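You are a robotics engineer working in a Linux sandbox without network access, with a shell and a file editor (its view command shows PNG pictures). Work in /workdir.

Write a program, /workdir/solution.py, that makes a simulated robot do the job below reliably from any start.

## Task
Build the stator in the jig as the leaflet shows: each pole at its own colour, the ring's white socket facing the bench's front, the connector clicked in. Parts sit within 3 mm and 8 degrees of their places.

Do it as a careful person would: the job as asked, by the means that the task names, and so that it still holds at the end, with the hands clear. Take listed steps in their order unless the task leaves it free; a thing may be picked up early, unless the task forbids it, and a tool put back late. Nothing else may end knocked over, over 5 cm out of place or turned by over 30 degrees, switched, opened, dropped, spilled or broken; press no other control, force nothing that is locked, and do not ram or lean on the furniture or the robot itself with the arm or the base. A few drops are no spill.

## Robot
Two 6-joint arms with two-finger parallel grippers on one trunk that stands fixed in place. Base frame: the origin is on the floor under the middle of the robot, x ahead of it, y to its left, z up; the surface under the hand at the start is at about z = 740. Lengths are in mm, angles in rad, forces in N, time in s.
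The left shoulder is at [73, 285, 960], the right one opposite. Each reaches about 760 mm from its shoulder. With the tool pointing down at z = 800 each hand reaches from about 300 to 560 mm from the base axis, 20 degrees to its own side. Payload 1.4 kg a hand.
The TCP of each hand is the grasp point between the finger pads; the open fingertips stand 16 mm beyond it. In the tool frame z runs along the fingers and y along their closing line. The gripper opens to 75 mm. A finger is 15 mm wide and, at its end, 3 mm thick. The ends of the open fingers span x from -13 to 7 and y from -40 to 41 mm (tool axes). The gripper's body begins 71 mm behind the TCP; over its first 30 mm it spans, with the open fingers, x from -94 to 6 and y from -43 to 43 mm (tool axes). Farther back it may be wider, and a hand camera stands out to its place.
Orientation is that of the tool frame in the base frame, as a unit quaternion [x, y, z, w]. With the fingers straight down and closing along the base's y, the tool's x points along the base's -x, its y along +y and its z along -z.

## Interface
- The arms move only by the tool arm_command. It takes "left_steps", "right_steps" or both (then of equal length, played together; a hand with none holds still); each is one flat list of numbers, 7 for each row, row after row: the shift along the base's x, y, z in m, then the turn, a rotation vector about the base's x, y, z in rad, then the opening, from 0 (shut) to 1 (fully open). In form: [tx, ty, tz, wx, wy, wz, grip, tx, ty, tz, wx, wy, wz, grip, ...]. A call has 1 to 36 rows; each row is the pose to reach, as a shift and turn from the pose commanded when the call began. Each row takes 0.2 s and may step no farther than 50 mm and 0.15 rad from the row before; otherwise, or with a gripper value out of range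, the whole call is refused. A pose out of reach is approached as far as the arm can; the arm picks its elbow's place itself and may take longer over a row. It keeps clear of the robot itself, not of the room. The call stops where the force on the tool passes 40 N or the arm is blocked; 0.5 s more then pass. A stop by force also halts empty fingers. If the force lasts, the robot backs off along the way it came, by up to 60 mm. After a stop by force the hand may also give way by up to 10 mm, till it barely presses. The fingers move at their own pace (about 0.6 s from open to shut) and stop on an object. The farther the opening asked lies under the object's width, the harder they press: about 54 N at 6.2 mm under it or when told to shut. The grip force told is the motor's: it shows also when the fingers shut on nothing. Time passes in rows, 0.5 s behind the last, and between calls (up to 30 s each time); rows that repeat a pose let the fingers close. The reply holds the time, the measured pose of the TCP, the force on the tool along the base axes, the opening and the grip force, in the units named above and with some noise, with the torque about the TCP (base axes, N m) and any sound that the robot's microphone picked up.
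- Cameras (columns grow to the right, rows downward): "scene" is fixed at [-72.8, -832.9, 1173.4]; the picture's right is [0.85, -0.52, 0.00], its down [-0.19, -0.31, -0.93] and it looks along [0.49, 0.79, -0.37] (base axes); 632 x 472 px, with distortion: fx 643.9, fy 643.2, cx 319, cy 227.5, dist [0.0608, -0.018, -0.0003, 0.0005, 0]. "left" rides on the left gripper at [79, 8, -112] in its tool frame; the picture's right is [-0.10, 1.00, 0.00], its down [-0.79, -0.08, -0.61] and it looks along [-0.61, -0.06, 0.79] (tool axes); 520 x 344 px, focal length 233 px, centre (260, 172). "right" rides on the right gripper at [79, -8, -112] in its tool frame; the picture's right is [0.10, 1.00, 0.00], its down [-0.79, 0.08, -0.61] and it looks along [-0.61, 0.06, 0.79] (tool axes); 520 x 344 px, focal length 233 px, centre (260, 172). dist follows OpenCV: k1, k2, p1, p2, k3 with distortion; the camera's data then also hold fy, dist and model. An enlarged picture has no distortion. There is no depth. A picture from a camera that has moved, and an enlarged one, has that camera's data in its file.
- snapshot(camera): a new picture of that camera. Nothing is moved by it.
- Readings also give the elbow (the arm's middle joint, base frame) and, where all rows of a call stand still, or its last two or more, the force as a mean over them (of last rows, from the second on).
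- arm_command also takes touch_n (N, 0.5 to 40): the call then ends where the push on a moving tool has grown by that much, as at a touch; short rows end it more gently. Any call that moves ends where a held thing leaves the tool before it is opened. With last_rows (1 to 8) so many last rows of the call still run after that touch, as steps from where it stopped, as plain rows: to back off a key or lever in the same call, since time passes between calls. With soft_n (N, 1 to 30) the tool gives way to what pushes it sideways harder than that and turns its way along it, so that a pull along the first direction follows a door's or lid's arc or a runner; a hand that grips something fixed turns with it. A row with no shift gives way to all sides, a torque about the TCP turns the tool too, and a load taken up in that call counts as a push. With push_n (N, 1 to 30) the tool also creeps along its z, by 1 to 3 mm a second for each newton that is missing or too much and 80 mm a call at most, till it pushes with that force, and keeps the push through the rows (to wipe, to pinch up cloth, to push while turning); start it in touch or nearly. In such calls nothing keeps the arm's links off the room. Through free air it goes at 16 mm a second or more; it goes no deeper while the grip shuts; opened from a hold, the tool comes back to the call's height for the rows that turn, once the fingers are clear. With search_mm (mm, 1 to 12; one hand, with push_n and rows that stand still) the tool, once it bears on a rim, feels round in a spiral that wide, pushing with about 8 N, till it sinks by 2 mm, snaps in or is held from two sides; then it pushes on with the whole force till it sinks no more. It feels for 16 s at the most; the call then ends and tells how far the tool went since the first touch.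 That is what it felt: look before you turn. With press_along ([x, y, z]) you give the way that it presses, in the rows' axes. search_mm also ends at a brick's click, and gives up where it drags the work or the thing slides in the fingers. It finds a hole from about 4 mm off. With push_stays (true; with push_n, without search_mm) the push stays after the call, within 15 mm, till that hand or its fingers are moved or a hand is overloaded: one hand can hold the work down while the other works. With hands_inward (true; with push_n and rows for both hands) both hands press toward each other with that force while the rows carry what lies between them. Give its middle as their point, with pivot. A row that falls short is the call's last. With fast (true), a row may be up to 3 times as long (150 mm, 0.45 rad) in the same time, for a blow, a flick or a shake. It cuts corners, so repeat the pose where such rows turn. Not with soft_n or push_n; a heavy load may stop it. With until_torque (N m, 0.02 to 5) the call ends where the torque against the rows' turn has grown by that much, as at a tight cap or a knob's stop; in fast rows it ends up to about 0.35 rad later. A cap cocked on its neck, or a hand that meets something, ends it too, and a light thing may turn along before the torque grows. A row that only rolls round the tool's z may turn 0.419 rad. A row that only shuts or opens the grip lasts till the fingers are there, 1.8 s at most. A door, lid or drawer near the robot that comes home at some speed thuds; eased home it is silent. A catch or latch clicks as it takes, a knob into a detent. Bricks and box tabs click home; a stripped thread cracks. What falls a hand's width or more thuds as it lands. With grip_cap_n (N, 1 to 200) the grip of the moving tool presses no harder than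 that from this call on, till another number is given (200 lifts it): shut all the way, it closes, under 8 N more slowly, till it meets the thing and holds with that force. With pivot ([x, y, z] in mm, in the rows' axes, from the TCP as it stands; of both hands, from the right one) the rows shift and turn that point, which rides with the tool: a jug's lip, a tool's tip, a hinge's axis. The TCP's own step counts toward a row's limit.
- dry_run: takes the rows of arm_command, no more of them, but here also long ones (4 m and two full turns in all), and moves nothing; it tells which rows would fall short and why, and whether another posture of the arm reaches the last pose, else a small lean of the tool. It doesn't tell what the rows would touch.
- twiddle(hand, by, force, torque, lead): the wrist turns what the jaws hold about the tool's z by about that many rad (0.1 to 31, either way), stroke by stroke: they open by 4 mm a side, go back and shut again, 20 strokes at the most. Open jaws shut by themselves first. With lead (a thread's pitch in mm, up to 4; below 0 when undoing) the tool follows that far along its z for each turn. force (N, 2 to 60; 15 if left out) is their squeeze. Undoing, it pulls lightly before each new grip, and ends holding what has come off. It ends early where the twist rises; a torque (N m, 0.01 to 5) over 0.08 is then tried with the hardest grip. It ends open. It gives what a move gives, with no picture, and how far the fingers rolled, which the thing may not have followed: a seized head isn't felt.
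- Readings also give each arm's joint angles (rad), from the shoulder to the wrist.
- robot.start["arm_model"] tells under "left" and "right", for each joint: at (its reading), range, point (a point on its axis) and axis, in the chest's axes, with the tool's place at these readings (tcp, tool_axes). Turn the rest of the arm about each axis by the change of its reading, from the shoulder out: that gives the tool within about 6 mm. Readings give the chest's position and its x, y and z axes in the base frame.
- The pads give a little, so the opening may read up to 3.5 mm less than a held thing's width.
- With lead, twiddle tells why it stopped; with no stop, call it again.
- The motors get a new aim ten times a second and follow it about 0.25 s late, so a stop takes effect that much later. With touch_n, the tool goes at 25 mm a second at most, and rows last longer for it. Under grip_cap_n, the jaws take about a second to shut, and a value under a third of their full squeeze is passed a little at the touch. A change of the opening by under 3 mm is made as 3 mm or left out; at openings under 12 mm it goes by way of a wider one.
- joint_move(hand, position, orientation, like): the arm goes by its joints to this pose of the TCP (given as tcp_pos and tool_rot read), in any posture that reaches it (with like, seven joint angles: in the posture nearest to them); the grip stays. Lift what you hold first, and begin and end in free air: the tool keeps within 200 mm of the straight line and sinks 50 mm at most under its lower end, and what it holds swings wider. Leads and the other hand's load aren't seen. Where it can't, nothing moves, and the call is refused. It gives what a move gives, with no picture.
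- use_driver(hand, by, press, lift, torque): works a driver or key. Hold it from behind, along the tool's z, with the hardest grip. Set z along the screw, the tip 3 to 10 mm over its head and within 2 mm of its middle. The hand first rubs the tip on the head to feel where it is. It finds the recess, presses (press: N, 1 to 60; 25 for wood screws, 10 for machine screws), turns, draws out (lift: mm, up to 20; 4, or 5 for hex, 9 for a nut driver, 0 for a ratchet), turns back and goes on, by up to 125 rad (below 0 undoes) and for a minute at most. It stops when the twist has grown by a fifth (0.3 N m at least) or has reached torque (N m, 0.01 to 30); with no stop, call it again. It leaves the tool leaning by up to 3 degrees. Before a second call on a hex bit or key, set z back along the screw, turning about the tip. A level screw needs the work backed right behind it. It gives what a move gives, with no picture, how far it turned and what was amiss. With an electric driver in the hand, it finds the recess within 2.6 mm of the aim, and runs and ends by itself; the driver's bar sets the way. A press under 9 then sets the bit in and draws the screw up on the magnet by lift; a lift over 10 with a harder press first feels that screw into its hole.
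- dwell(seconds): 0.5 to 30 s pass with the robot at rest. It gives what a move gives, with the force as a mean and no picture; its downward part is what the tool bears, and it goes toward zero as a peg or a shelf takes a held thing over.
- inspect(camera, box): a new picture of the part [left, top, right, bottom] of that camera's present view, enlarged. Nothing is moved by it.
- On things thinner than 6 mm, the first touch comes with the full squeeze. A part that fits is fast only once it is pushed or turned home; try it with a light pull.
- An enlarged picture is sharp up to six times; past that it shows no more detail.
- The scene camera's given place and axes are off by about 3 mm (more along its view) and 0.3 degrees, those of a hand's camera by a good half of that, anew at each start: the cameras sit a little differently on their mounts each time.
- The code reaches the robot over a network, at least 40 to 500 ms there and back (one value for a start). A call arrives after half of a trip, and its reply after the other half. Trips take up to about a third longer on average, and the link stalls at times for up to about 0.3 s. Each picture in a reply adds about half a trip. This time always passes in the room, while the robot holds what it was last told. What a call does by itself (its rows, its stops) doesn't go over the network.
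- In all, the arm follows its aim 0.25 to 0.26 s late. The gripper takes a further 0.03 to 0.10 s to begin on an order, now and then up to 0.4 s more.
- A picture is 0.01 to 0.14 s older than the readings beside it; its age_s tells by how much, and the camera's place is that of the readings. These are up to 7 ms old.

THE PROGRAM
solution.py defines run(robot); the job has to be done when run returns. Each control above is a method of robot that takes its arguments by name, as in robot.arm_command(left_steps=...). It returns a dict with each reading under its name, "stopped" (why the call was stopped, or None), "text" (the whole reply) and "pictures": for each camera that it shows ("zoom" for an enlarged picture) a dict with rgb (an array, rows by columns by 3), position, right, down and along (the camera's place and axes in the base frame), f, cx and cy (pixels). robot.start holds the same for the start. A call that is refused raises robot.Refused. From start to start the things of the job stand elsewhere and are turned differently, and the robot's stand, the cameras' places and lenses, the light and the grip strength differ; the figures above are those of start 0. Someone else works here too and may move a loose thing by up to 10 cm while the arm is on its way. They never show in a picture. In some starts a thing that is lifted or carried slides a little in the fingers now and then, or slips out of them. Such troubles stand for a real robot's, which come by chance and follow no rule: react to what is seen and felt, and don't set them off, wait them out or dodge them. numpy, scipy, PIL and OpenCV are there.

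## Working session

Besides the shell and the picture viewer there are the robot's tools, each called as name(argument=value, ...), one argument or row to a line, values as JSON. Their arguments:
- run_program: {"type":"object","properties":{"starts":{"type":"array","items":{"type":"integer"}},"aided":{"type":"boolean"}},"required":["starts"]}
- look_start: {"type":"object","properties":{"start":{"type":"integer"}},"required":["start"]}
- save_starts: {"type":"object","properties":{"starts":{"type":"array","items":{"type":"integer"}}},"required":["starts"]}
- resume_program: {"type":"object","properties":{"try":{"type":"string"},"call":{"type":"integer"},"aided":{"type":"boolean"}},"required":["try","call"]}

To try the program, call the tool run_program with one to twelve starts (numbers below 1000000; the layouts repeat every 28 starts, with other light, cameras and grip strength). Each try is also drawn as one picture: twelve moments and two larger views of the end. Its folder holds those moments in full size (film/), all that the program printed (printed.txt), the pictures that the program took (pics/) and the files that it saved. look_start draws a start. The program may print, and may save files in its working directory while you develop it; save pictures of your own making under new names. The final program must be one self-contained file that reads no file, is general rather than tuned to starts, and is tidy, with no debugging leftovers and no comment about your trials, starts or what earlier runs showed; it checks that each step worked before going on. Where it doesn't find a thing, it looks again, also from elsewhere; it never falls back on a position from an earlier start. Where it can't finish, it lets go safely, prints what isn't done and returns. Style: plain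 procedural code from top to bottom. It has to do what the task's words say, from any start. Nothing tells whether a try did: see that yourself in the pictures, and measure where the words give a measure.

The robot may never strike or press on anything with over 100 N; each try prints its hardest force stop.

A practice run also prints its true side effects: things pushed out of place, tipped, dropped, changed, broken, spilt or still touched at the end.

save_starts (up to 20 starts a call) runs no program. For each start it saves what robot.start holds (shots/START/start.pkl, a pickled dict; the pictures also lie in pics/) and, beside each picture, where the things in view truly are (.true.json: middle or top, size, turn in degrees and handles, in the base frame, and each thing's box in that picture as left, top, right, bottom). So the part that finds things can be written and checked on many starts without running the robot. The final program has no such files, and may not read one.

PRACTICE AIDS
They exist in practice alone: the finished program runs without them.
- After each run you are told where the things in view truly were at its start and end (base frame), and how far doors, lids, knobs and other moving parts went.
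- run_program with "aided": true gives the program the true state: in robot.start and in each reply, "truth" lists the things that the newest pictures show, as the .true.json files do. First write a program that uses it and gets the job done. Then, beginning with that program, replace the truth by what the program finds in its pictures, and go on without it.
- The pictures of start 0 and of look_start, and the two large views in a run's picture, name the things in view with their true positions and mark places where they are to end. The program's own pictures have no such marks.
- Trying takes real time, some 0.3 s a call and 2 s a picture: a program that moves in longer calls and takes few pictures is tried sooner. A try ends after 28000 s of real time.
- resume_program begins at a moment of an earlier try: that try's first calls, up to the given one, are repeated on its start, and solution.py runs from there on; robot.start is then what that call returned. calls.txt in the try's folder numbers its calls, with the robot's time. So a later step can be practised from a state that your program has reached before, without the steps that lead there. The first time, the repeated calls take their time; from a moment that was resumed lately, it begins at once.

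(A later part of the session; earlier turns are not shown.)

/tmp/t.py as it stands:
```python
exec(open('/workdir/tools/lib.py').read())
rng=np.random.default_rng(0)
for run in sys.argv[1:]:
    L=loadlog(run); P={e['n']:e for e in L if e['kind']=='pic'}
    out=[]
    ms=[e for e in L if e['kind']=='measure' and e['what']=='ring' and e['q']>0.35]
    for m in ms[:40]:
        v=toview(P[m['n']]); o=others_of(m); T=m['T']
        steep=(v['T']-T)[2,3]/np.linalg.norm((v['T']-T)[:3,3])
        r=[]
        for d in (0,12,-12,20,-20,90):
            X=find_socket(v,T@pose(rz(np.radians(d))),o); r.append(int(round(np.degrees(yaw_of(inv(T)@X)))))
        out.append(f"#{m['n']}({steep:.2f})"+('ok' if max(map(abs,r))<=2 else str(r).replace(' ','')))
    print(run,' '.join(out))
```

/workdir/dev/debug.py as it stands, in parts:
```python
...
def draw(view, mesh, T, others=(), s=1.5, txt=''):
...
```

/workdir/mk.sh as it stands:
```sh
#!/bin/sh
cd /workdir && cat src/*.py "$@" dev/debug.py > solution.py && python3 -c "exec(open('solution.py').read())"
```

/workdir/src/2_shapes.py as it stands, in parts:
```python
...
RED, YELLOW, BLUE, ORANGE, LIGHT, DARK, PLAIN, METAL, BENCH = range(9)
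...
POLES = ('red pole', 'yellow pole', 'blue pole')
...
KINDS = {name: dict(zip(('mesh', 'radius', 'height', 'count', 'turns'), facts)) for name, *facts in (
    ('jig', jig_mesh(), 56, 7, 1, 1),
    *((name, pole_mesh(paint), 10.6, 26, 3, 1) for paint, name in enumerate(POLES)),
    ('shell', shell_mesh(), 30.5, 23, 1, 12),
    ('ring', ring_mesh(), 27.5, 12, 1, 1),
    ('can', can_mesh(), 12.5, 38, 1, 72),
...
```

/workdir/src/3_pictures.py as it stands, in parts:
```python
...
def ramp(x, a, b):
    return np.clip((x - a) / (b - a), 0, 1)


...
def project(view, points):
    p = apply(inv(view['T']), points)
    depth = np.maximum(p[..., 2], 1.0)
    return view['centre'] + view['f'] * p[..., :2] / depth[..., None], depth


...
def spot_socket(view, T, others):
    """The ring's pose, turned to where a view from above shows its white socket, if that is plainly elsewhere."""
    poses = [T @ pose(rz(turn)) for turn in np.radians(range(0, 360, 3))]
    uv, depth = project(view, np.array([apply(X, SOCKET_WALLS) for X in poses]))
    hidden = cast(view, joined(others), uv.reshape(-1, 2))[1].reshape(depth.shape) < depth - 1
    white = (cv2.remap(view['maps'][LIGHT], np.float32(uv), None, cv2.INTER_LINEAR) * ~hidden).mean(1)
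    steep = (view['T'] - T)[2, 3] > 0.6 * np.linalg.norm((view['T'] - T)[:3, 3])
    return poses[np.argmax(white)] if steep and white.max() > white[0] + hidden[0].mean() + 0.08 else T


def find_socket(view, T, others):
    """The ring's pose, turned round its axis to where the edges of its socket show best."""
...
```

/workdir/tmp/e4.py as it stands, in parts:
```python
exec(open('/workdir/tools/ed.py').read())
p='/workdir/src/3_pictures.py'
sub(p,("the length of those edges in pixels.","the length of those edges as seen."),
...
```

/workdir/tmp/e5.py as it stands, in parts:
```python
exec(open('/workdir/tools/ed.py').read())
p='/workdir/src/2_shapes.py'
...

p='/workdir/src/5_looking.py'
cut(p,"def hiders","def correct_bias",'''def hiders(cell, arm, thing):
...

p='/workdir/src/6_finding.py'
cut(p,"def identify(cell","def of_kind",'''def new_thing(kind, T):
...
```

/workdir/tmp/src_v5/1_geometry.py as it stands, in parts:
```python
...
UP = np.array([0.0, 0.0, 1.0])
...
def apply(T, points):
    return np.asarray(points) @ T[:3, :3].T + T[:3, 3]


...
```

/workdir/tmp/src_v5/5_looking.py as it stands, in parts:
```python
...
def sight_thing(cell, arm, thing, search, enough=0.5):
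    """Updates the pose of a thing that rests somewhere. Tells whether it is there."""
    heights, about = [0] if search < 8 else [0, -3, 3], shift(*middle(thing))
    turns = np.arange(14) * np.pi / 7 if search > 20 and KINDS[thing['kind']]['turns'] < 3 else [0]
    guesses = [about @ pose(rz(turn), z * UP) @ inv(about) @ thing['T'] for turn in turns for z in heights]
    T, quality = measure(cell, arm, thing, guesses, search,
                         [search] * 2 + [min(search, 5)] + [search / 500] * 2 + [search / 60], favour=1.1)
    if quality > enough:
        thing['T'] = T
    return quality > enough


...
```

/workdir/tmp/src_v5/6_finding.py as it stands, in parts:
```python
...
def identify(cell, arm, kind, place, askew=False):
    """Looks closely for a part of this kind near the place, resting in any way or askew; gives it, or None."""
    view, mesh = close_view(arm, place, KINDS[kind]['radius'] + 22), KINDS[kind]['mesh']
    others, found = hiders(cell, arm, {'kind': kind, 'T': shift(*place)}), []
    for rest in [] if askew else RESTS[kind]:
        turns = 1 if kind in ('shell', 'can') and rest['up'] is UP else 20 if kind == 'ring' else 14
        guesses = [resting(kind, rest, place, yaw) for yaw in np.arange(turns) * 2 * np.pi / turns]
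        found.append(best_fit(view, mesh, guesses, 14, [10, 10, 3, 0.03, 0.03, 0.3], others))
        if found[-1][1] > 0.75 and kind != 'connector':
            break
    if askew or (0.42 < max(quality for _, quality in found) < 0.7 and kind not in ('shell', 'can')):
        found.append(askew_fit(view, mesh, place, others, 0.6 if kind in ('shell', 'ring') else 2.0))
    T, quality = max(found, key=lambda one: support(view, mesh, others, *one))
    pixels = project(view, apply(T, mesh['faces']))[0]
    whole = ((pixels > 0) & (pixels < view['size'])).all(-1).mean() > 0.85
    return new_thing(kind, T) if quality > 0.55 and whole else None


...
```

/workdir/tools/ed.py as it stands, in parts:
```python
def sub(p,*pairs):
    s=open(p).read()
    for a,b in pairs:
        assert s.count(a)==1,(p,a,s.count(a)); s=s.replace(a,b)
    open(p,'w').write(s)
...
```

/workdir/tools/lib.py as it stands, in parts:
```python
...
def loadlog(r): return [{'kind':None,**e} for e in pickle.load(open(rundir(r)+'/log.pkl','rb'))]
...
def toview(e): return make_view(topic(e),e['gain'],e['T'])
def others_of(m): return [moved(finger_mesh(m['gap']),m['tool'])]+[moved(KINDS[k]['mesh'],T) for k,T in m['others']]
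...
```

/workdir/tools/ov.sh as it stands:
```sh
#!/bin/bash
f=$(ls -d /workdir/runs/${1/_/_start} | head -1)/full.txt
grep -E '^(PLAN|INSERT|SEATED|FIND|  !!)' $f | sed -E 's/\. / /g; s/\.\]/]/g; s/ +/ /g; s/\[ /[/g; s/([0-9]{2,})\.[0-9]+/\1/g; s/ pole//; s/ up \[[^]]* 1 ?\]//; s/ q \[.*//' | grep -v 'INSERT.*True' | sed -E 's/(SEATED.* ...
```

View /workdir/tmp/a.png

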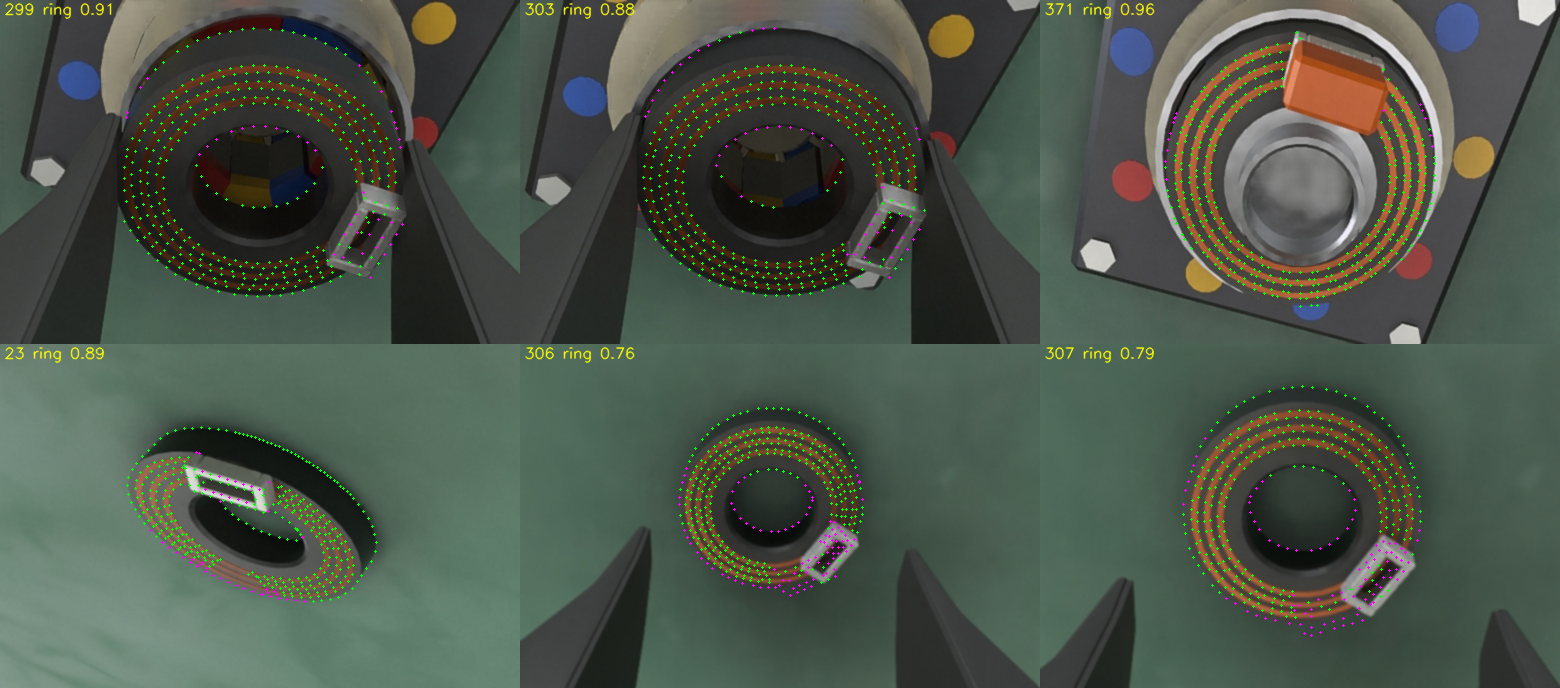

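```bash
cd /workdir && python3 - <<'E'
exec(open('tools/ed.py').read())
sub('src/3_pictures.py',("""    white = (cv2.remap(view['maps'][LIGHT], np.float32(uv), None, cv2.INTER_LINEAR) * ~hidden).mean(1)
""","""    blue = cv2.remap(view['rgb'], np.float32(uv), None, cv2.INTER_LINEAR)[..., 2] + 5
    white = (ramp(blue / np.median(blue), 1.3, 2.1) * ~hidden).mean(1)
"""),("hidden[0].mean() + 0.08","hidden[0].mean() + 0.1"))
sub('src/5_looking.py',("""if search > 20 and KINDS[thing['kind']]['turns'] < 3 else [0]""","""if search > 20 and thing['kind'] in (*POLES, 'connector') else [0]"""))
sub('src/6_finding.py',("""        turns = 1 if kind in ('shell', 'can') and rest['up'] is UP else 20 if kind == 'ring' else 14
""","""        turns = 1 if kind in ('shell', 'can') and rest['up'] is UP else 14
"""),("""    pixels = project(view, apply(T, mesh['faces']))[0]
""","""    T = find_socket(view, T, others) if kind == 'ring' else T
    pixels = project(view, apply(T, mesh['faces']))[0]
"""))
E
sed -i 's/for m in ms\[:40\]:/for m in [m for m in ms if (P[m["n"]]["T"]-m["T"])[2,3]>0.55*np.linalg.norm((P[m["n"]]["T"]-m["T"])[:3,3])][:40]:/; s/for d in (0,12,-12,20,-20,90)/for d in (0,15,-25)/; s/out.append(f"#{m\[.n.\]}({steep:.2f})"+(.ok. if max(map(abs,r))<=2 else str(r).replace(. .,..)))/out.append("." if max(map(abs,r))<=2 else ("c" if any(k=="connector" and apart(X,T)<40 for k,X in m["others"]) and abs(r[0])<=2 else "#%d"%m["n"]+str(r).replace(" ","")))/' /tmp/t.py; (python3 /tmp/t.py 026_5 026_29 026_8 026_9 026_28 026_31 026_40 026_35 > /tmp/o1 & python3 /tmp/t.py 025_6 025_11 025_38 024_12 024_13 024_2 024_3 024_4 024_7 > /tmp/o2; wait; cat /tmp/o1 /tmp/o2)
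```

```text
026_5 #301[-36,-36,-36] #302[-35,-35,-35] #303[-35,-35,-35] #304[-35,-35,-35] #305[-35,-35,-35] #307[-35,-35,-35] #309[-36,-36,-35] #311[-36,-36,-36] #313[-35,-35,-35] #316[-36,-36,-35] c #715[-7,16,-25] c #721[-11,20,-30] c #727[-9,9,-14] c c c #739[-37,16,-36] c c c c #765[-32,4,-33] #768[-34,-34,-34] #771[-34,-34,-34] #774[-34,-34,-34] #777[-33,-33,-33] #780[-33,-33,-33] c c c c c #813[-33,-33,-33] c
026_29 . . . . . . . . . . . . . c c
026_8 . . . . . . . . . . . . . . . . c . c c c c
026_9 . #306[27,27,27] #307[36,36,36] . . . . . . . . . . . . . . . . c . c . c c . c c c
026_28 . . . . . . . . . . . . c c c c c
026_31 #15[-5,-6,-5] . . . . . . . . . . . . c c c c c
026_40 #25[-5,-5,-5] . . . . . . . . . . . . c c
026_35 #25[51,51,51] . . . . . . . . . . . . . . . c . c . c c c c
025_6 #25[-5,-5,-5] . #348[0,7,-35] c
025_11 . . . . . . . . . . . c c
025_38 #30[-6,-6,-6] . . . . . . . . . . . c c
024_12 . . . . . . . . . . . . . c c c
024_13 . . . . . . . . . . c c
024_2 #24[-4,-3,-4] . . . . . . . . . c c
024_3 . . . . . . . . . . . . . . . . . c c c c #389[-6,24,-14]
024_4 #21[0,4,0] . . . . . . . . . . . . . . . . . . . c c c c
024_7 . . . . . . . . . . . . . . . . . . . . . c c c c
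```

```bash
cd /workdir && cat > /tmp/t2.py <<'E'
exec(open('/workdir/tools/lib.py').read())
ims=[]
for run,n in (('026_35',25),('026_40',25),('025_6',348),('024_3',389),('026_5',721),('026_5',768)):
    L=loadlog(run); P={e['n']:e for e in L if e['kind']=='pic'}; m=[e for e in L if e['kind']=='measure' and e['n']==n][0]
    v=toview(P[n]); o=others_of(m); X=find_socket(v,m['T'],o)
    ims.append(draw(v,KINDS['ring']['mesh'],X,o,1,f'{run} {n}'))
pgrid(ims,3,'/workdir/tmp/a.png')
E
python3 /tmp/t2.py
```

```text
(no output)
```

View /workdir/tmp/a.png

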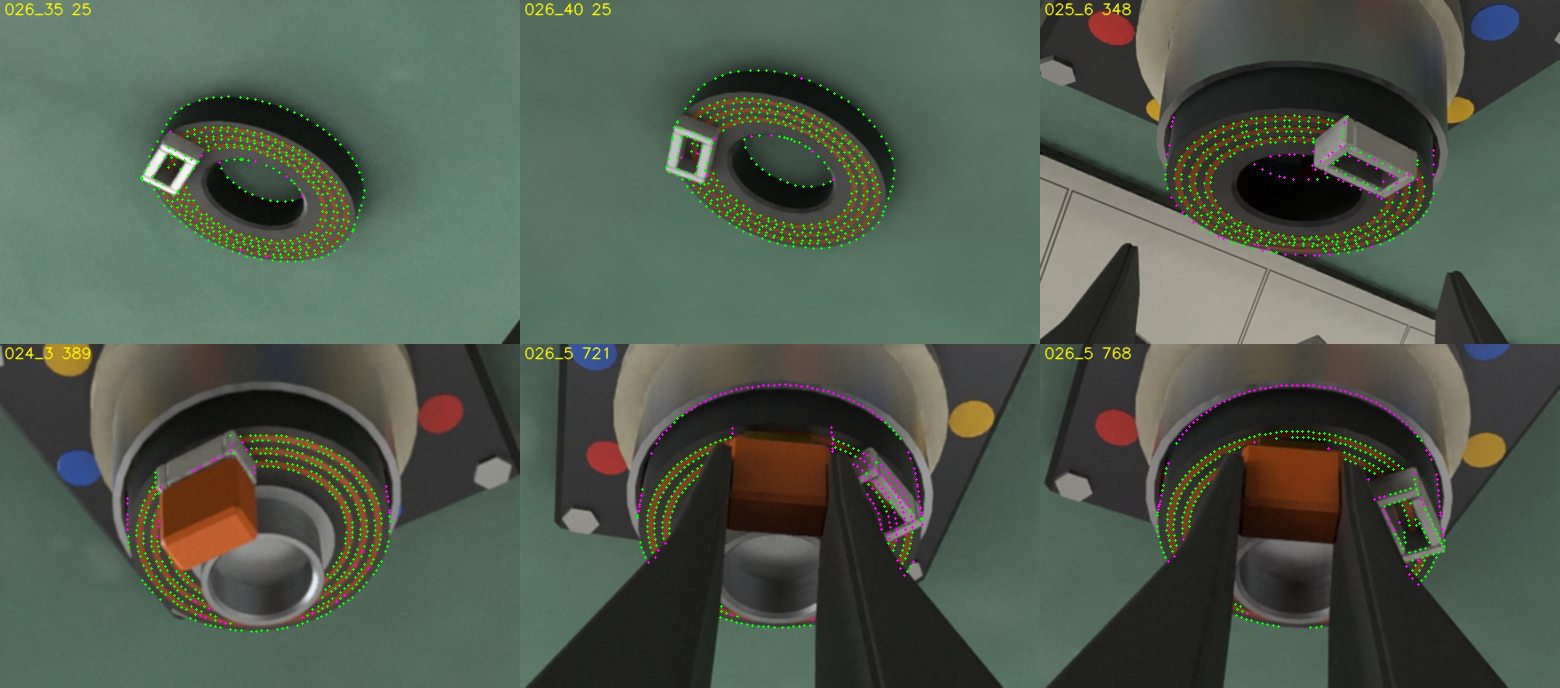

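```bash
cd /workdir && ./mk.sh
```

```text
(no output)
```

run_program(
  starts=[33,30,32,34,36,37,39,41,66,57,59,84],
)

```text
start 33: the program ran to its end; ended at 887 s after 671 calls; force stops 0; side effects: none; picture: runs/027_start33/film.png
truly, at the start (base frame, mm): red wound pole middle [354.0, -11.0, 753.0], turned 143.0 degrees; yellow wound pole middle [345.0, 38.0, 753.0], turned 57.0 degrees; blue wound pole middle [489.0, -3.0, 753.0], turned -157.0 degrees; red wound pole middle [448.0, 96.0, 753.0], turned 161.0 degrees; yellow wound pole middle [544.0, -18.0, 753.0], turned -171.0 degrees; blue wound pole middle [318.0, 99.0, 753.0], turned -132.0 degrees; red wound pole middle [429.0, 14.0, 753.0], turned 39.0 degrees; yellow wound pole middle [507.0, 90.0, 753.0], turned 29.0 degrees; blue wound pole middle [387.0, 65.0, 753.0], turned -137.0 degrees; stator shell middle [524.0, -440.0, 751.0], turned -8.0 degrees; bus ring middle [285.0, -317.0, 749.0], turned -55.0 degrees; rotor can middle [362.0, -78.0, 759.0], turned -172.0 degrees; phase connector middle [408.0, -292.0, 744.0], turned 15.0 degrees; nine-pole stator leaflet middle [711.0, -175.0, 873.0], turned -87.0 degrees
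truly, at the end (base frame, mm): red wound pole middle [424.0, -90.0, 767.0], turned 180.0 degrees; yellow wound pole middle [429.0, -103.0, 767.0], turned -141.0 degrees; blue wound pole middle [441.0, -110.0, 767.0], turned -101.0 degrees; red wound pole middle [455.0, -73.0, 767.0], turned 60.0 degrees; yellow wound pole middle [464.0, -97.0, 767.0], turned -19.0 degrees; blue wound pole middle [430.0, -77.0, 767.0], turned 140.0 degrees; red wound pole middle [455.0, -108.0, 767.0], turned -60.0 degrees; yellow wound pole middle [441.0, -71.0, 767.0], turned 100.0 degrees; blue wound pole middle [464.0, -83.0, 767.0], turned 20.0 degrees; stator shell middle [444.0, -91.0, 773.0], turned 20.0 degrees; bus ring middle [444.0, -91.0, 789.0], turned -87.0 degrees; rotor can middle [445.0, -91.0, 785.0], turned 161.0 degrees; phase connector middle [423.0, -92.0, 803.0], turned 92.0 degrees
  !! call 658 ['heard: snap']
The stator is built.
wall 1293 cpu 147 calls 671

start 30: the program ran to its end; ended at 1090 s after 710 calls; force stops 0; side effects: none; picture: runs/027_start30/film.png
truly, at the start (base frame, mm): red wound pole middle [475.0, 20.0, 753.0], turned 86.0 degrees; yellow wound pole middle [393.0, 113.0, 753.0], turned -108.0 degrees; blue wound pole middle [499.0, 99.0, 753.0], turned 165.0 degrees; red wound pole middle [549.0, 96.0, 753.0], turned 137.0 degrees; yellow wound pole middle [494.0, 163.0, 753.0], turned -173.0 degrees; blue wound pole middle [335.0, 58.0, 753.0], turned -159.0 degrees; red wound pole middle [556.0, 196.0, 753.0], turned 87.0 degrees; yellow wound pole middle [428.0, 125.0, 753.0], turned 177.0 degrees; blue wound pole middle [485.0, 252.0, 753.0], turned -71.0 degrees; stator shell middle [402.0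, -114.0, 751.0], turned -49.0 degrees; bus ring middle [386.0, -218.0, 749.0], turned -42.0 degrees; rotor can middle [379.0, -32.0, 759.0], turned 131.0 degrees; phase connector middle [610.0, -219.0, 744.0], turned 178.0 degrees
truly, at the end (base frame, mm): red wound pole middle [474.0, -40.0, 767.0], turned -179.0 degrees; yellow wound pole middle [479.0, -53.0, 767.0], turned -141.0 degrees; blue wound pole middle [514.0, -33.0, 767.0], turned 20.0 degrees; red wound pole middle [506.0, -58.0, 767.0], turned -60.0 degrees; yellow wound pole middle [514.0, -47.0, 767.0], turned -20.0 degrees; blue wound pole middle [479.0, -27.0, 767.0], turned 140.0 degrees; red wound pole middle [505.0, -22.0, 767.0], turned 59.0 degrees; yellow wound pole middle [491.0, -20.0, 767.0], turned 99.0 degrees; blue wound pole middle [491.0, -60.0, 767.0], turned -100.0 degrees; stator shell middle [495.0, -40.0, 773.0], turned -49.0 degrees; bus ring middle [495.0, -40.0, 789.0], turned -89.0 degrees; rotor can middle [495.0, -40.0, 785.0], turned 132.0 degrees; phase connector middle [473.0, -40.0, 803.0], turned 90.0 degrees
  !! call 697 ['heard: snap']
The stator is built.
wall 1466 cpu 157 calls 710

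start 32: the program ran to its end; ended at 1017 s after 727 calls; force stops 0; side effects: none; picture: runs/027_start32/film.png
truly, at the start (base frame, mm): red wound pole middle [284.0, 112.0, 753.0], turned 140.0 degrees; yellow wound pole middle [442.0, 96.0, 753.0], turned -148.0 degrees; blue wound pole middle [517.0, 138.0, 753.0], turned 175.0 degrees; red wound pole middle [481.0, 99.0, 753.0], turned 109.0 degrees; yellow wound pole middle [574.0, 124.0, 753.0], turned 160.0 degrees; blue wound pole middle [426.0, 147.0, 753.0], turned -141.0 degrees; red wound pole middle [479.0, 148.0, 753.0], turned 119.0 degrees; yellow wound pole middle [345.0, 131.0, 753.0], turned -160.0 degrees; blue wound pole middle [385.0, 160.0, 753.0], turned -131.0 degrees; stator shell middle [327.0, -122.0, 751.0], turned -51.0 degrees; bus ring middle [406.0, -275.0, 749.0], turned -92.0 degrees; rotor can middle [545.0, 26.0, 759.0], turned -109.0 degrees; phase connector middle [495.0, -225.0, 754.0], turned -90.0 degrees
truly, at the end (base frame, mm): stator shell middle [444.0, 10.0, 773.0], turned -112.0 degrees; bus ring middle [444.0, 10.0, 789.0], turned -90.0 degrees; rotor can middle [444.0, 10.0, 785.0], turned -110.0 degrees; phase connector middle [422.0, 10.0, 803.0], turned -90.0 degrees
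  !! call 714 ['heard: snap']
The stator is built.
wall 1449 cpu 142 calls 727

start 34: the program ran to its end; ended at 1388 s after 951 calls; force stops 0; side effects: none; picture: runs/027_start34/film.png
truly, at the start (base frame, mm): red wound pole middle [440.0, 67.0, 753.0], turned 156.0 degrees; yellow wound pole middle [444.0, 124.0, 753.0], turned 127.0 degrees; blue wound pole middle [503.0, 78.0, 753.0], turned -19.0 degrees; red wound pole middle [503.0, 143.0, 753.0], turned -86.0 degrees; yellow wound pole middle [606.0, 86.0, 753.0], turned -149.0 degrees; blue wound pole middle [584.0, 193.0, 753.0], turned 177.0 degrees; red wound pole middle [587.0, 269.0, 753.0], turned 163.0 degrees; yellow wound pole middle [481.0, 298.0, 753.0], turned -147.0 degrees; blue wound pole middle [546.0, 152.0, 753.0], turned -157.0 degrees; stator shell middle [393.0, 197.0, 751.0], turned -162.0 degrees; bus ring middle [402.0, -163.0, 749.0], turned -40.0 degrees; rotor can middle [414.0, -44.0, 759.0], turned 97.0 degrees; phase connector middle [498.0, -245.0, 744.0], turned -151.0 degrees; nine-pole stator leaflet middle [746.0, 104.0, 873.0], turned -94.0 degrees
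truly, at the end (base frame, mm): red wound pole middle [555.0, 28.0, 767.0], turned 60.0 degrees; yellow wound pole middle [542.0, 30.0, 767.0], turned 100.0 degrees; blue wound pole middle [564.0, 17.0, 767.0], turned 21.0 degrees; red wound pole middle [524.0, 11.0, 767.0], turned 180.0 degrees; yellow wound pole middle [565.0, 3.0, 767.0], turned -19.0 degrees; blue wound pole middle [530.0, 23.0, 767.0], turned 140.0 degrees; red wound pole middle [556.0, -8.0, 767.0], turned -60.0 degrees; yellow wound pole middle [529.0, -3.0, 767.0], turned -140.0 degrees; blue wound pole middle [440.0, -30.0, 747.0], turned -4.0 degrees; stator shell middle [393.0, 197.0, 751.0], turned -162.0 degrees; bus ring middle [402.0, -163.0, 749.0], turned -40.0 degrees; rotor can middle [413.0, -45.0, 759.0], turned 96.0 degrees; phase connector middle [498.0, -245.0, 744.0], turned -151.0 degrees
  !! call 363 ['stopped in row 7 (left hand): the held thing left the tool; the commanded pose is now the measured one']
  !! call 718 ['stopped in row 17 (left hand): the held thing left the tool; the commanded pose is now the measured one']
  !! call 852 ['stopped in row 7 (right hand): the held thing left the tool; the commanded pose is now the measured one']
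Not finished: the blue pole could not be fitted. Not fitted: blue pole, shell, ring, can, connector.
wall 1883 cpu 351 calls 951

start 36: the program ran to its end; ended at 817 s after 631 calls; force stops 0; side effects: none; picture: runs/027_start36/film.png
truly, at the start (base frame, mm): red wound pole middle [358.0, 104.0, 753.0], turned 142.0 degrees; yellow wound pole middle [406.0, 53.0, 753.0], turned -180.0 degrees; blue wound pole middle [471.0, 84.0, 753.0], turned -164.0 degrees; red wound pole middle [439.0, 147.0, 753.0], turned -176.0 degrees; yellow wound pole middle [502.0, 151.0, 753.0], turned -68.0 degrees; blue wound pole middle [296.0, 147.0, 753.0], turned 169.0 degrees; red wound pole middle [546.0, 232.0, 753.0], turned -175.0 degrees; yellow wound pole middle [400.0, 106.0, 753.0], turned -177.0 degrees; blue wound pole middle [516.0, 193.0, 753.0], turned -5.0 degrees; stator shell middle [306.0, 0.0, 751.0], turned 131.0 degrees; bus ring middle [296.0, -267.0, 749.0], turned -65.0 degrees; rotor can middle [414.0, -181.0, 759.0], turned 35.0 degrees; phase connector middle [495.0, -275.0, 754.0], turned -90.0 degrees; nine-pole stator leaflet middle [704.0, -33.0, 873.0], turned -107.0 degrees
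truly, at the end (base frame, mm): red wound pole middle [425.0, -40.0, 767.0], turned 180.0 degrees; yellow wound pole middle [441.0, -20.0, 767.0], turned 100.0 degrees; blue wound pole middle [441.0, -60.0, 767.0], turned -100.0 degrees; red wound pole middle [455.0, -58.0, 767.0], turned -59.0 degrees; yellow wound pole middle [464.0, -47.0, 767.0], turned -19.0 degrees; blue wound pole middle [430.0, -27.0, 767.0], turned 141.0 degrees; red wound pole middle [455.0, -23.0, 767.0], turned 58.0 degrees; yellow wound pole middle [429.0, -53.0, 767.0], turned -140.0 degrees; blue wound pole middle [464.0, -33.0, 767.0], turned 20.0 degrees; stator shell middle [444.0, -40.0, 773.0], turned 70.0 degrees; bus ring middle [444.0, -40.0, 789.0], turned -88.0 degrees; rotor can middle [445.0, -41.0, 785.0], turned -180.0 degrees; phase connector middle [423.0, -41.0, 803.0], turned -88.0 degrees
  !! call 618 ['heard: snap']
The stator is built.
wall 1175 cpu 103 calls 631

start 37: the program ran to its end; ended at 941 s after 704 calls; force stops 0; side effects: none; picture: runs/027_start37/film.png
truly, at the start (base frame, mm): red wound pole middle [363.0, -37.0, 753.0], turned 165.0 degrees; yellow wound pole middle [418.0, 40.0, 753.0], turned -175.0 degrees; blue wound pole middle [549.0, 44.0, 753.0], turned 175.0 degrees; red wound pole middle [481.0, 4.0, 753.0], turned -176.0 degrees; yellow wound pole middle [555.0, -12.0, 753.0], turned 148.0 degrees; blue wound pole middle [418.0, -9.0, 753.0], turned -146.0 degrees; red wound pole middle [551.0, 196.0, 753.0], turned -31.0 degrees; yellow wound pole middle [376.0, 52.0, 753.0], turned 3.0 degrees; blue wound pole middle [496.0, 145.0, 753.0], turned -144.0 degrees; stator shell middle [464.0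, -234.0, 751.0], turned -11.0 degrees; bus ring middle [367.0, -355.0, 749.0], turned -145.0 degrees; rotor can middle [589.0, -63.0, 759.0], turned -22.0 degrees; phase connector middle [545.0, -325.0, 754.0], turned -90.0 degrees
truly, at the end (base frame, mm): yellow wound pole middle [492.0, -71.0, 767.0], turned 100.0 degrees; blue wound pole middle [513.0, -84.0, 767.0], turned 20.0 degrees; red wound pole middle [505.0, -74.0, 767.0], turned 60.0 degrees; yellow wound pole middle [513.0, -97.0, 767.0], turned -18.0 degrees; blue wound pole middle [479.0, -77.0, 767.0], turned 139.0 degrees; red wound pole middle [505.0, -108.0, 767.0], turned -59.0 degrees; yellow wound pole middle [479.0, -103.0, 767.0], turned -140.0 degrees; blue wound pole middle [491.0, -111.0, 767.0], turned -100.0 degrees; stator shell middle [494.0, -91.0, 773.0], turned 50.0 degrees; bus ring middle [493.0, -91.0, 789.0], turned -91.0 degrees; rotor can middle [494.0, -90.0, 785.0], turned -19.0 degrees; phase connector middle [471.0, -90.0, 803.0], turned -91.0 degrees
  !! call 691 ['heard: snap']
The stator is built.
wall 1401 cpu 143 calls 704

start 39: the program ran to its end; ended at 1347 s after 837 calls; force stops 0; side effects: none; picture: runs/027_start39/film.png
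truly, at the start (base frame, mm): red wound pole middle [522.0, 50.0, 753.0], turned 151.0 degrees; yellow wound pole middle [363.0, 1.0, 753.0], turned 170.0 degrees; blue wound pole middle [576.0, 93.0, 753.0], turned 71.0 degrees; red wound pole middle [431.0, 44.0, 753.0], turned 149.0 degrees; yellow wound pole middle [501.0, 135.0, 753.0], turned 177.0 degrees; blue wound pole middle [340.0, 92.0, 753.0], turned -81.0 degrees; red wound pole middle [498.0, 225.0, 753.0], turned 133.0 degrees; yellow wound pole middle [381.0, 141.0, 753.0], turned -139.0 degrees; blue wound pole middle [415.0, 97.0, 753.0], turned -144.0 degrees; stator shell middle [520.0, -107.0, 751.0], turned 130.0 degrees; bus ring middle [351.0, -321.0, 749.0], turned -75.0 degrees; rotor can middle [362.0, -205.0, 759.0], turned 100.0 degrees; phase connector middle [487.0, -190.0, 744.0], turned 76.0 degrees
truly, at the end (base frame, mm): red wound pole middle [455.0, -58.0, 767.0], turned -60.0 degrees; yellow wound pole middle [442.0, -20.0, 767.0], turned 100.0 degrees; blue wound pole middle [465.0, -33.0, 767.0], turned 20.0 degrees; red wound pole middle [426.0, -40.0, 767.0], turned -180.0 degrees; yellow wound pole middle [465.0, -47.0, 767.0], turned -19.0 degrees; blue wound pole middle [442.0, -60.0, 767.0], turned -103.0 degrees; red wound pole middle [456.0, -22.0, 767.0], turned 60.0 degrees; yellow wound pole middle [430.0, -53.0, 767.0], turned -141.0 degrees; blue wound pole middle [430.0, -27.0, 767.0], turned 140.0 degrees; stator shell middle [446.0, -40.0, 773.0], turned 164.0 degrees; bus ring middle [446.0, -40.0, 789.0], turned -91.0 degrees; rotor can middle [446.0, -40.0, 785.0], turned -171.0 degrees; phase connector middle [424.0, -39.0, 803.0], turned 88.0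 degrees
  !! call 824 ['heard: snap']
The stator is built.
wall 2040 cpu 160 calls 837

start 41: the program ran to its end; ended at 952 s after 714 calls; force stops 0; side effects: none; picture: runs/027_start41/film.png
truly, at the start (base frame, mm): red wound pole middle [403.0, 4.0, 753.0], turned 176.0 degrees; yellow wound pole middle [624.0, 27.0, 753.0], turned -63.0 degrees; blue wound pole middle [520.0, 60.0, 753.0], turned -158.0 degrees; red wound pole middle [595.0, 101.0, 753.0], turned -167.0 degrees; yellow wound pole middle [490.0, 154.0, 753.0], turned -162.0 degrees; blue wound pole middle [528.0, 123.0, 753.0], turned -49.0 degrees; red wound pole middle [484.0, 253.0, 753.0], turned -176.0 degrees; yellow wound pole middle [351.0, 130.0, 753.0], turned 122.0 degrees; blue wound pole middle [497.0, 211.0, 753.0], turned -179.0 degrees; stator shell middle [490.0, -158.0, 751.0], turned -19.0 degrees; bus ring middle [421.0, -253.0, 749.0], turned -26.0 degrees; rotor can middle [314.0, -75.0, 759.0], turned 58.0 degrees; phase connector middle [532.0, -308.0, 744.0], turned -97.0 degrees
truly, at the end (base frame, mm): red wound pole middle [474.0, -41.0, 767.0], turned -179.0 degrees; yellow wound pole middle [514.0, -47.0, 767.0], turned -19.0 degrees; blue wound pole middle [491.0, -61.0, 767.0], turned -99.0 degrees; red wound pole middle [506.0, -58.0, 767.0], turned -60.0 degrees; yellow wound pole middle [479.0, -53.0, 767.0], turned -140.0 degrees; blue wound pole middle [479.0, -27.0, 767.0], turned 140.0 degrees; yellow wound pole middle [491.0, -20.0, 767.0], turned 100.0 degrees; blue wound pole middle [513.0, -33.0, 767.0], turned 20.0 degrees; stator shell middle [495.0, -40.0, 773.0], turned -17.0 degrees; bus ring middle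 [496.0, -41.0, 789.0], turned -89.0 degrees; rotor can middle [495.0, -41.0, 785.0], turned 31.0 degrees; phase connector middle [474.0, -41.0, 803.0], turned 90.0 degrees
  !! call 701 ['heard: snap']
The stator is built.
wall 1427 cpu 167 calls 714

start 66: the program ran to its end; ended at 1740 s after 1199 calls; force stops 0; side effects: none; picture: runs/027_start66/film.png
truly, at the start (base frame, mm): red wound pole middle [424.0, -137.0, 753.0], turned 175.0 degrees; yellow wound pole middle [526.0, -71.0, 753.0], turned -117.0 degrees; blue wound pole middle [545.0, -35.0, 753.0], turned 171.0 degrees; red wound pole middle [367.0, -66.0, 753.0], turned 159.0 degrees; yellow wound pole middle [546.0, 8.0, 753.0], turned -156.0 degrees; blue wound pole middle [400.0, -14.0, 753.0], turned 168.0 degrees; red wound pole middle [647.0, -22.0, 753.0], turned -150.0 degrees; yellow wound pole middle [300.0, 57.0, 753.0], turned 148.0 degrees; blue wound pole middle [418.0, 105.0, 753.0], turned -130.0 degrees; stator shell middle [330.0, -161.0, 751.0], turned -86.0 degrees; bus ring middle [300.0, -253.0, 749.0], turned 28.0 degrees; rotor can middle [430.0, -455.0, 759.0], turned 8.0 degrees; phase connector middle [495.0, -362.0, 744.0], turned -123.0 degrees
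truly, at the end (base frame, mm): yellow wound pole middle [545.0, -71.0, 747.0], turned -90.0 degrees; blue wound pole middle [545.0, -35.0, 753.0], turned 171.0 degrees; blue wound pole middle [400.0, -14.0, 753.0], turned 168.0 degrees; yellow wound pole middle [334.0, 98.0, 747.0], turned 144.0 degrees; blue wound pole middle [418.0, 105.0, 753.0], turned -130.0 degrees; stator shell middle [330.0, -161.0, 751.0], turned -86.0 degrees; bus ring middle [300.0, -253.0, 749.0], turned 28.0 degrees; rotor can middle [430.0, -455.0, 759.0], turned 8.0 degrees; phase connector middle [495.0, -362.0, 744.0], turned -123.0 degrees
  !! call 210 ['stopped in row 6 (right hand): the held thing left the tool; the commanded pose is now the measured one']
  !! call 311 ['stopped in row 6 (right hand): the held thing left the tool; the commanded pose is now the measured one']
  !! call 335 ['stopped in row 6 (right hand): the held thing left the tool; the commanded pose is now the measured one']
  !! call 407 ['stopped in row 4 (right hand): the held thing left the tool; the commanded pose is now the measured one']
  !! call 614 ['stopped in row 6 (right hand): the held thing left the tool; the commanded pose is now the measured one']
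  !! call 634 ['stopped in row 6 (right hand): the held thing left the tool; the commanded pose is now the measured one']
  !! call 1184 ['stopped in row 7 (right hand): the held thing left the tool; the commanded pose is now the measured one']
Not finished: the yellow pole could not be fitted. Not fitted: yellow pole, blue pole, shell, ring, can, connector.
wall 2364 cpu 635 calls 1199

start 57: the program ran to its end; ended at 975 s after 649 calls; force stops 0; side effects: none; picture: runs/027_start57/film.png
truly, at the start (base frame, mm): red wound pole middle [357.0, -50.0, 753.0], turned 161.0 degrees; yellow wound pole middle [543.0, -78.0, 753.0], turned -169.0 degrees; blue wound pole middle [446.0, -4.0, 753.0], turned -154.0 degrees; red wound pole middle [418.0, -55.0, 753.0], turned 145.0 degrees; yellow wound pole middle [514.0, 68.0, 753.0], turned -38.0 degrees; blue wound pole middle [467.0, -44.0, 753.0], turned -142.0 degrees; red wound pole middle [406.0, 140.0, 753.0], turned 0.0 degrees; yellow wound pole middle [410.0, 65.0, 753.0], turned -172.0 degrees; blue wound pole middle [347.0, 75.0, 753.0], turned -131.0 degrees; stator shell middle [543.0, -215.0, 751.0], turned -130.0 degrees; bus ring middle [340.0, -355.0, 749.0], turned 70.0 degrees; rotor can middle [419.0, -236.0, 759.0], turned 18.0 degrees; phase connector middle [413.0, -325.0, 744.0], turned 75.0 degrees
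truly, at the end (base frame, mm): red wound pole middle [424.0, -140.0, 767.0], turned 179.0 degrees; yellow wound pole middle [464.0, -147.0, 767.0], turned -19.0 degrees; red wound pole middle [455.0, -158.0, 767.0], turned -60.0 degrees; yellow wound pole middle [441.0, -120.0, 767.0], turned 98.0 degrees; blue wound pole middle [429.0, -127.0, 767.0], turned 141.0 degrees; stator shell middle [444.0, -141.0, 773.0], turned -100.0 degrees; bus ring middle [443.0, -141.0, 789.0], turned -89.0 degrees; rotor can middle [444.0, -141.0, 785.0], turned -39.0 degrees; phase connector middle [422.0, -141.0, 803.0], turned 91.0 degrees
  !! call 636 ['heard: snap']
The stator is built.
wall 1331 cpu 140 calls 649

start 59: the program ran to its end; ended at 901 s after 694 calls; force stops 0; side effects: none; picture: runs/027_start59/film.png
truly, at the start (base frame, mm): red wound pole middle [312.0, -35.0, 753.0], turned -168.0 degrees; yellow wound pole middle [577.0, -49.0, 753.0], turned 26.0 degrees; blue wound pole middle [610.0, -12.0, 753.0], turned -161.0 degrees; red wound pole middle [558.0, 38.0, 753.0], turned -178.0 degrees; yellow wound pole middle [502.0, 5.0, 753.0], turned -27.0 degrees; blue wound pole middle [329.0, 62.0, 753.0], turned -99.0 degrees; red wound pole middle [622.0, 172.0, 753.0], turned 136.0 degrees; yellow wound pole middle [542.0, 144.0, 753.0], turned -144.0 degrees; blue wound pole middle [553.0, 94.0, 753.0], turned -70.0 degrees; stator shell middle [461.0, -172.0, 751.0], turned 152.0 degrees; bus ring middle [480.0, -329.0, 749.0], turned -60.0 degrees; rotor can middle [368.0, -223.0, 759.0], turned 14.0 degrees; phase connector middle [545.0, -325.0, 754.0], turned -90.0 degrees
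truly, at the end (base frame, mm): red wound pole middle [474.0, -91.0, 767.0], turned -179.0 degrees; yellow wound pole middle [491.0, -70.0, 767.0], turned 99.0 degrees; blue wound pole middle [513.0, -83.0, 767.0], turned 20.0 degrees; red wound pole middle [505.0, -108.0, 767.0], turned -59.0 degrees; yellow wound pole middle [513.0, -97.0, 767.0], turned -19.0 degrees; blue wound pole middle [491.0, -110.0, 767.0], turned -100.0 degrees; yellow wound pole middle [479.0, -103.0, 767.0], turned -140.0 degrees; blue wound pole middle [479.0, -77.0, 767.0], turned 139.0 degrees; stator shell middle [494.0, -90.0, 773.0], turned 2.0 degrees; bus ring middle [493.0, -90.0, 789.0], turned -92.0 degrees; rotor can middle [494.0, -90.0, 785.0], turned 99.0 degrees; phase connector middle [472.0, -89.0, 803.0], turned -91.0 degrees
  !! call 681 ['heard: snap']
The stator is built.
wall 1361 cpu 169 calls 694

start 84: the program ran to its end; ended at 742 s after 584 calls; force stops 0; side effects: none; picture: runs/027_start84/film.png
truly, at the start (base frame, mm): red wound pole middle [336.0, -44.0, 753.0], turned -153.0 degrees; yellow wound pole middle [537.0, -32.0, 753.0], turned -158.0 degrees; blue wound pole middle [392.0, -54.0, 753.0], turned 45.0 degrees; red wound pole middle [424.0, -6.0, 753.0], turned -121.0 degrees; yellow wound pole middle [495.0, -33.0, 753.0], turned -24.0 degrees; blue wound pole middle [267.0, -2.0, 753.0], turned -157.0 degrees; red wound pole middle [511.0, 107.0, 753.0], turned 165.0 degrees; yellow wound pole middle [307.0, 7.0, 753.0], turned 156.0 degrees; blue wound pole middle [355.0, 59.0, 753.0], turned -150.0 degrees; stator shell middle [268.0, -348.0, 751.0], turned 92.0 degrees; bus ring middle [422.0,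 -430.0, 749.0], turned -69.0 degrees; rotor can middle [525.0, -169.0, 759.0], turned 154.0 degrees; phase connector middle [439.0, -352.0, 744.0], turned -173.0 degrees
truly, at the end (base frame, mm): red wound pole middle [424.0, -140.0, 767.0], turned -180.0 degrees; yellow wound pole middle [463.0, -147.0, 767.0], turned -18.0 degrees; yellow wound pole middle [429.0, -153.0, 767.0], turned -141.0 degrees; blue wound pole middle [429.0, -127.0, 767.0], turned 140.0 degrees; red wound pole middle [455.0, -123.0, 767.0], turned 59.0 degrees; yellow wound pole middle [441.0, -121.0, 767.0], turned 98.0 degrees; blue wound pole middle [441.0, -160.0, 767.0], turned -100.0 degrees; stator shell middle [444.0, -141.0, 773.0], turned -177.0 degrees; bus ring middle [443.0, -141.0, 789.0], turned -88.0 degrees; rotor can middle [444.0, -141.0, 785.0], turned 3.0 degrees; phase connector middle [422.0, -142.0, 803.0], turned 89.0 degrees
  !! call 571 ['heard: snap']
The stator is built.
wall 1127 cpu 110 calls 584
```

```bash
cd /workdir && tools/ov.sh 027_66 135 | grep -v "SEATED.*True" | sed 's/; the commanded.*//' | head -90
```

```text
FIND c37 survey
FIND c62 surveyed [('jig', 499, -116, 758), ('red', 652, 1, 752), ('red', 428, -113, 753), ('yel', 530, -48, 753), ('yel', 550, 31, 753
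PLAN c62 red [371 -41 753] right seat [479 -116 754 ] effort 0.43 z [0.03 0.08 -1 ] [0 0.09 -1 ]
PLAN c98 red [428 -112 753] right seat [509 -98 754 ] effort 0.77 z [0.02 0.17 -0.98] [0.15 -0.09 -0.98]
PLAN c143 red [651 1.41 751] right bench* [438 -36 740] effort 9.88 z [0.7 0.12 -0.71] [0.24 0.66 -0.71]
PLAN c165 red [439 -35 752] right seat [509 -133 754 ] effort 0.7 z [0.17 0 -0.98] [0.15 0.09 -0.98]
PLAN c198 yellow [303 77 752] right seat [495 -96 754 ] effort 1.15 z [0.18 0.29 -0.94] [0.34 0.06 -0.94]
 !! call 210 ['stopped in row 6 (right hand): the held thing left the tool
PLAN c219 yellow [300 83 754] right seat [484 -129 754 ] effort 3.17 z [-0.05 -0.07 -1 ] [0.06 -0.07 -1 ]
FIND c247 survey
FIND c295 surveyed [('jig', 499, -116, 758), ('red', 510, -134, 766), ('red', 510, -98, 766), ('red', 479, -116, 767), ('yel', 550, 33,
PLAN c295 yellow [530 -44 750] right seat [484 -129 754 ] effort 4.94 z [0.31 -0.15 -0.94] [0.22 -0.26 -0.94]
 !! call 311 ['stopped in row 6 (right hand): the held thing left the tool
FIND c320 again yellow [527 -42 750]
FIND c323 found [547 -48 744] [0.34 -0.94 -0.01]
PLAN c323 yellow [303 77 754] right seat [495 -96 754 ] effort 7.08 z [0.14 0.22 -0.97] [0.25 0.04 -0.97]
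 !! call 335 ['stopped in row 6 (right hand): the held thing left the tool
FIND c344 survey
FIND c394 surveyed [('jig', 499, -116, 758), ('red', 510, -134, 766), ('red', 510, -98, 766), ('red', 479, -116, 766), ('yel', 552, -45
PLAN c394 yellow [301 73 753] right seat [484 -129 754 ] effort 9.32 z [-0.05 -0.07 -1 ] [0.06 -0.07 -1 ]
 !! call 407 ['stopped in row 4 (right hand): the held thing left the tool
PLAN c416 yellow [296 80 752 ] right seat [495 -96 754 ] effort 11 z [0.27 0.42 -0.87] [0.49 0.09 -0.87]
FIND c432 again yellow [300 80 752]
FIND c436 found [319 97 746] [0.34 0.94 -0 ]
FIND c436 survey
FIND c485 surveyed [('jig', 499, -116, 758), ('red', 510, -134, 766), ('red', 510, -98, 766), ('red', 479, -116, 766), ('yel', 551, 33,
PLAN c485 yellow [550 32 752] left seat [484 -129 754 ] effort 13 z [0.27 -0.58 -0.77] [0.41 -0.49 -0.77]
PLAN c571 yellow [317 95 745] up [0.34 0.94 -0 ] left bench [312 104 740] effort 8.73 z [-0.55 -0.54 -0.63] [-0.41 -0.49 -0.77]
PLAN c603 yellow [309 100 754] right seat [518 -123 754 ] effort 0.98 z [0.13 0.22 -0.97] [0.09 0.24 -0.97]
 !! call 614 ['stopped in row 6 (right hand): the held thing left the tool
PLAN c624 yellow [318 110 754] right seat [518 -123 754 ] effort 4.02 z [0.13 0.23 -0.97] [0.09 0.24 -0.97]
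 !! call 634 ['stopped in row 6 (right hand): the held thing left the tool
FIND c644 again yellow [319 105 752]
FIND c648 found [325 124 745] [0.34 -0.94 -0 ]
FIND c648 survey
FIND c695 surveyed [('jig', 499, -116, 758), ('red', 510, -134, 766), ('red', 509, -98, 766), ('red', 479, -116, 767), ('yel', 484, -12
PLAN c695 yellow [323 121 746] up [0.34 -0.94 -0 ] left bench [328 108 740] effort 14 z [0.11 -0.77 -0.63] [-0.22 -0.6 -0.77]
PLAN c747 yellow [321 116 748] up [0.36 -0.93 -0 ] left bench [328 108 740] effort 21 z [0.12 -0.77 -0.63] [-0.22 -0.6 -0.77]
FIND c794 survey
FIND c840 surveyed [('jig', 499, -116, 758), ('red', 510, -135, 766), ('red', 509, -98, 767), ('red', 479, -116, 767), ('yel', 484, -12
PLAN c840 yellow [322 121 746 ] up [0.34 -0.94 -0 ] left bench [328 108 740] effort 27 z [0.11 -0.77 -0.63] [-0.22 -0.6 -0.77]
PLAN c890 yellow [321 117 748] up [0.36 -0.93 0 ] left bench [328 108 740] effort 34 z [0.12 -0.77 -0.63] [-0.22 -0.6 -0.77]
FIND c937 survey
FIND c985 surveyed [('jig', 499, -116, 758), ('red', 510, -135, 767), ('red', 509, -98, 767), ('red', 479, -116, 766), ('yel', 484, -12
PLAN c985 yellow [322 122 745] up [0.34 -0.94 -0 ] left bench [328 108 740] effort 40 z [0.11 -0.77 -0.63] [-0.49 -0.41 -0.77]
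PLAN c1037 yellow [320 118 747] up [0.35 -0.94 -0.01] left bench [328 108 740] effort 47 z [0.11 -0.77 -0.63] [-0.22 -0.6 -0.77]
FIND c1084 survey
FIND c1129 surveyed [('jig', 499, -116, 758), ('red', 510, -135, 767), ('red', 509, -98, 767), ('red', 479, -116, 766), ('yel', 484, -1
PLAN c1129 yellow [322 123 745] up [0.34 -0.94 -0 ] left bench [328 108 740] effort 53 z [0.11 -0.77 -0.63] [-0.22 -0.6 -0.77]
PLAN c1169 yellow [320 103 753 ] right seat [495 -96 754 ] effort 13 z [0.15 0.31 -0.94] [0.34 0.06 -0.94]
 !! call 1184 ['stopped in row 7 (right hand): the held thing left the tool
FIND c1194 again yellow [322 111 751]
FIND c1198 found [339 120 746] [0.34 0.94 -0 ]
PLAN c1198 yellow [339 120 746] up [0.34 0.94 -0 ] left bench* [346 97 746] effort 38 z [0 0 -1] [-0 0 -1]
```

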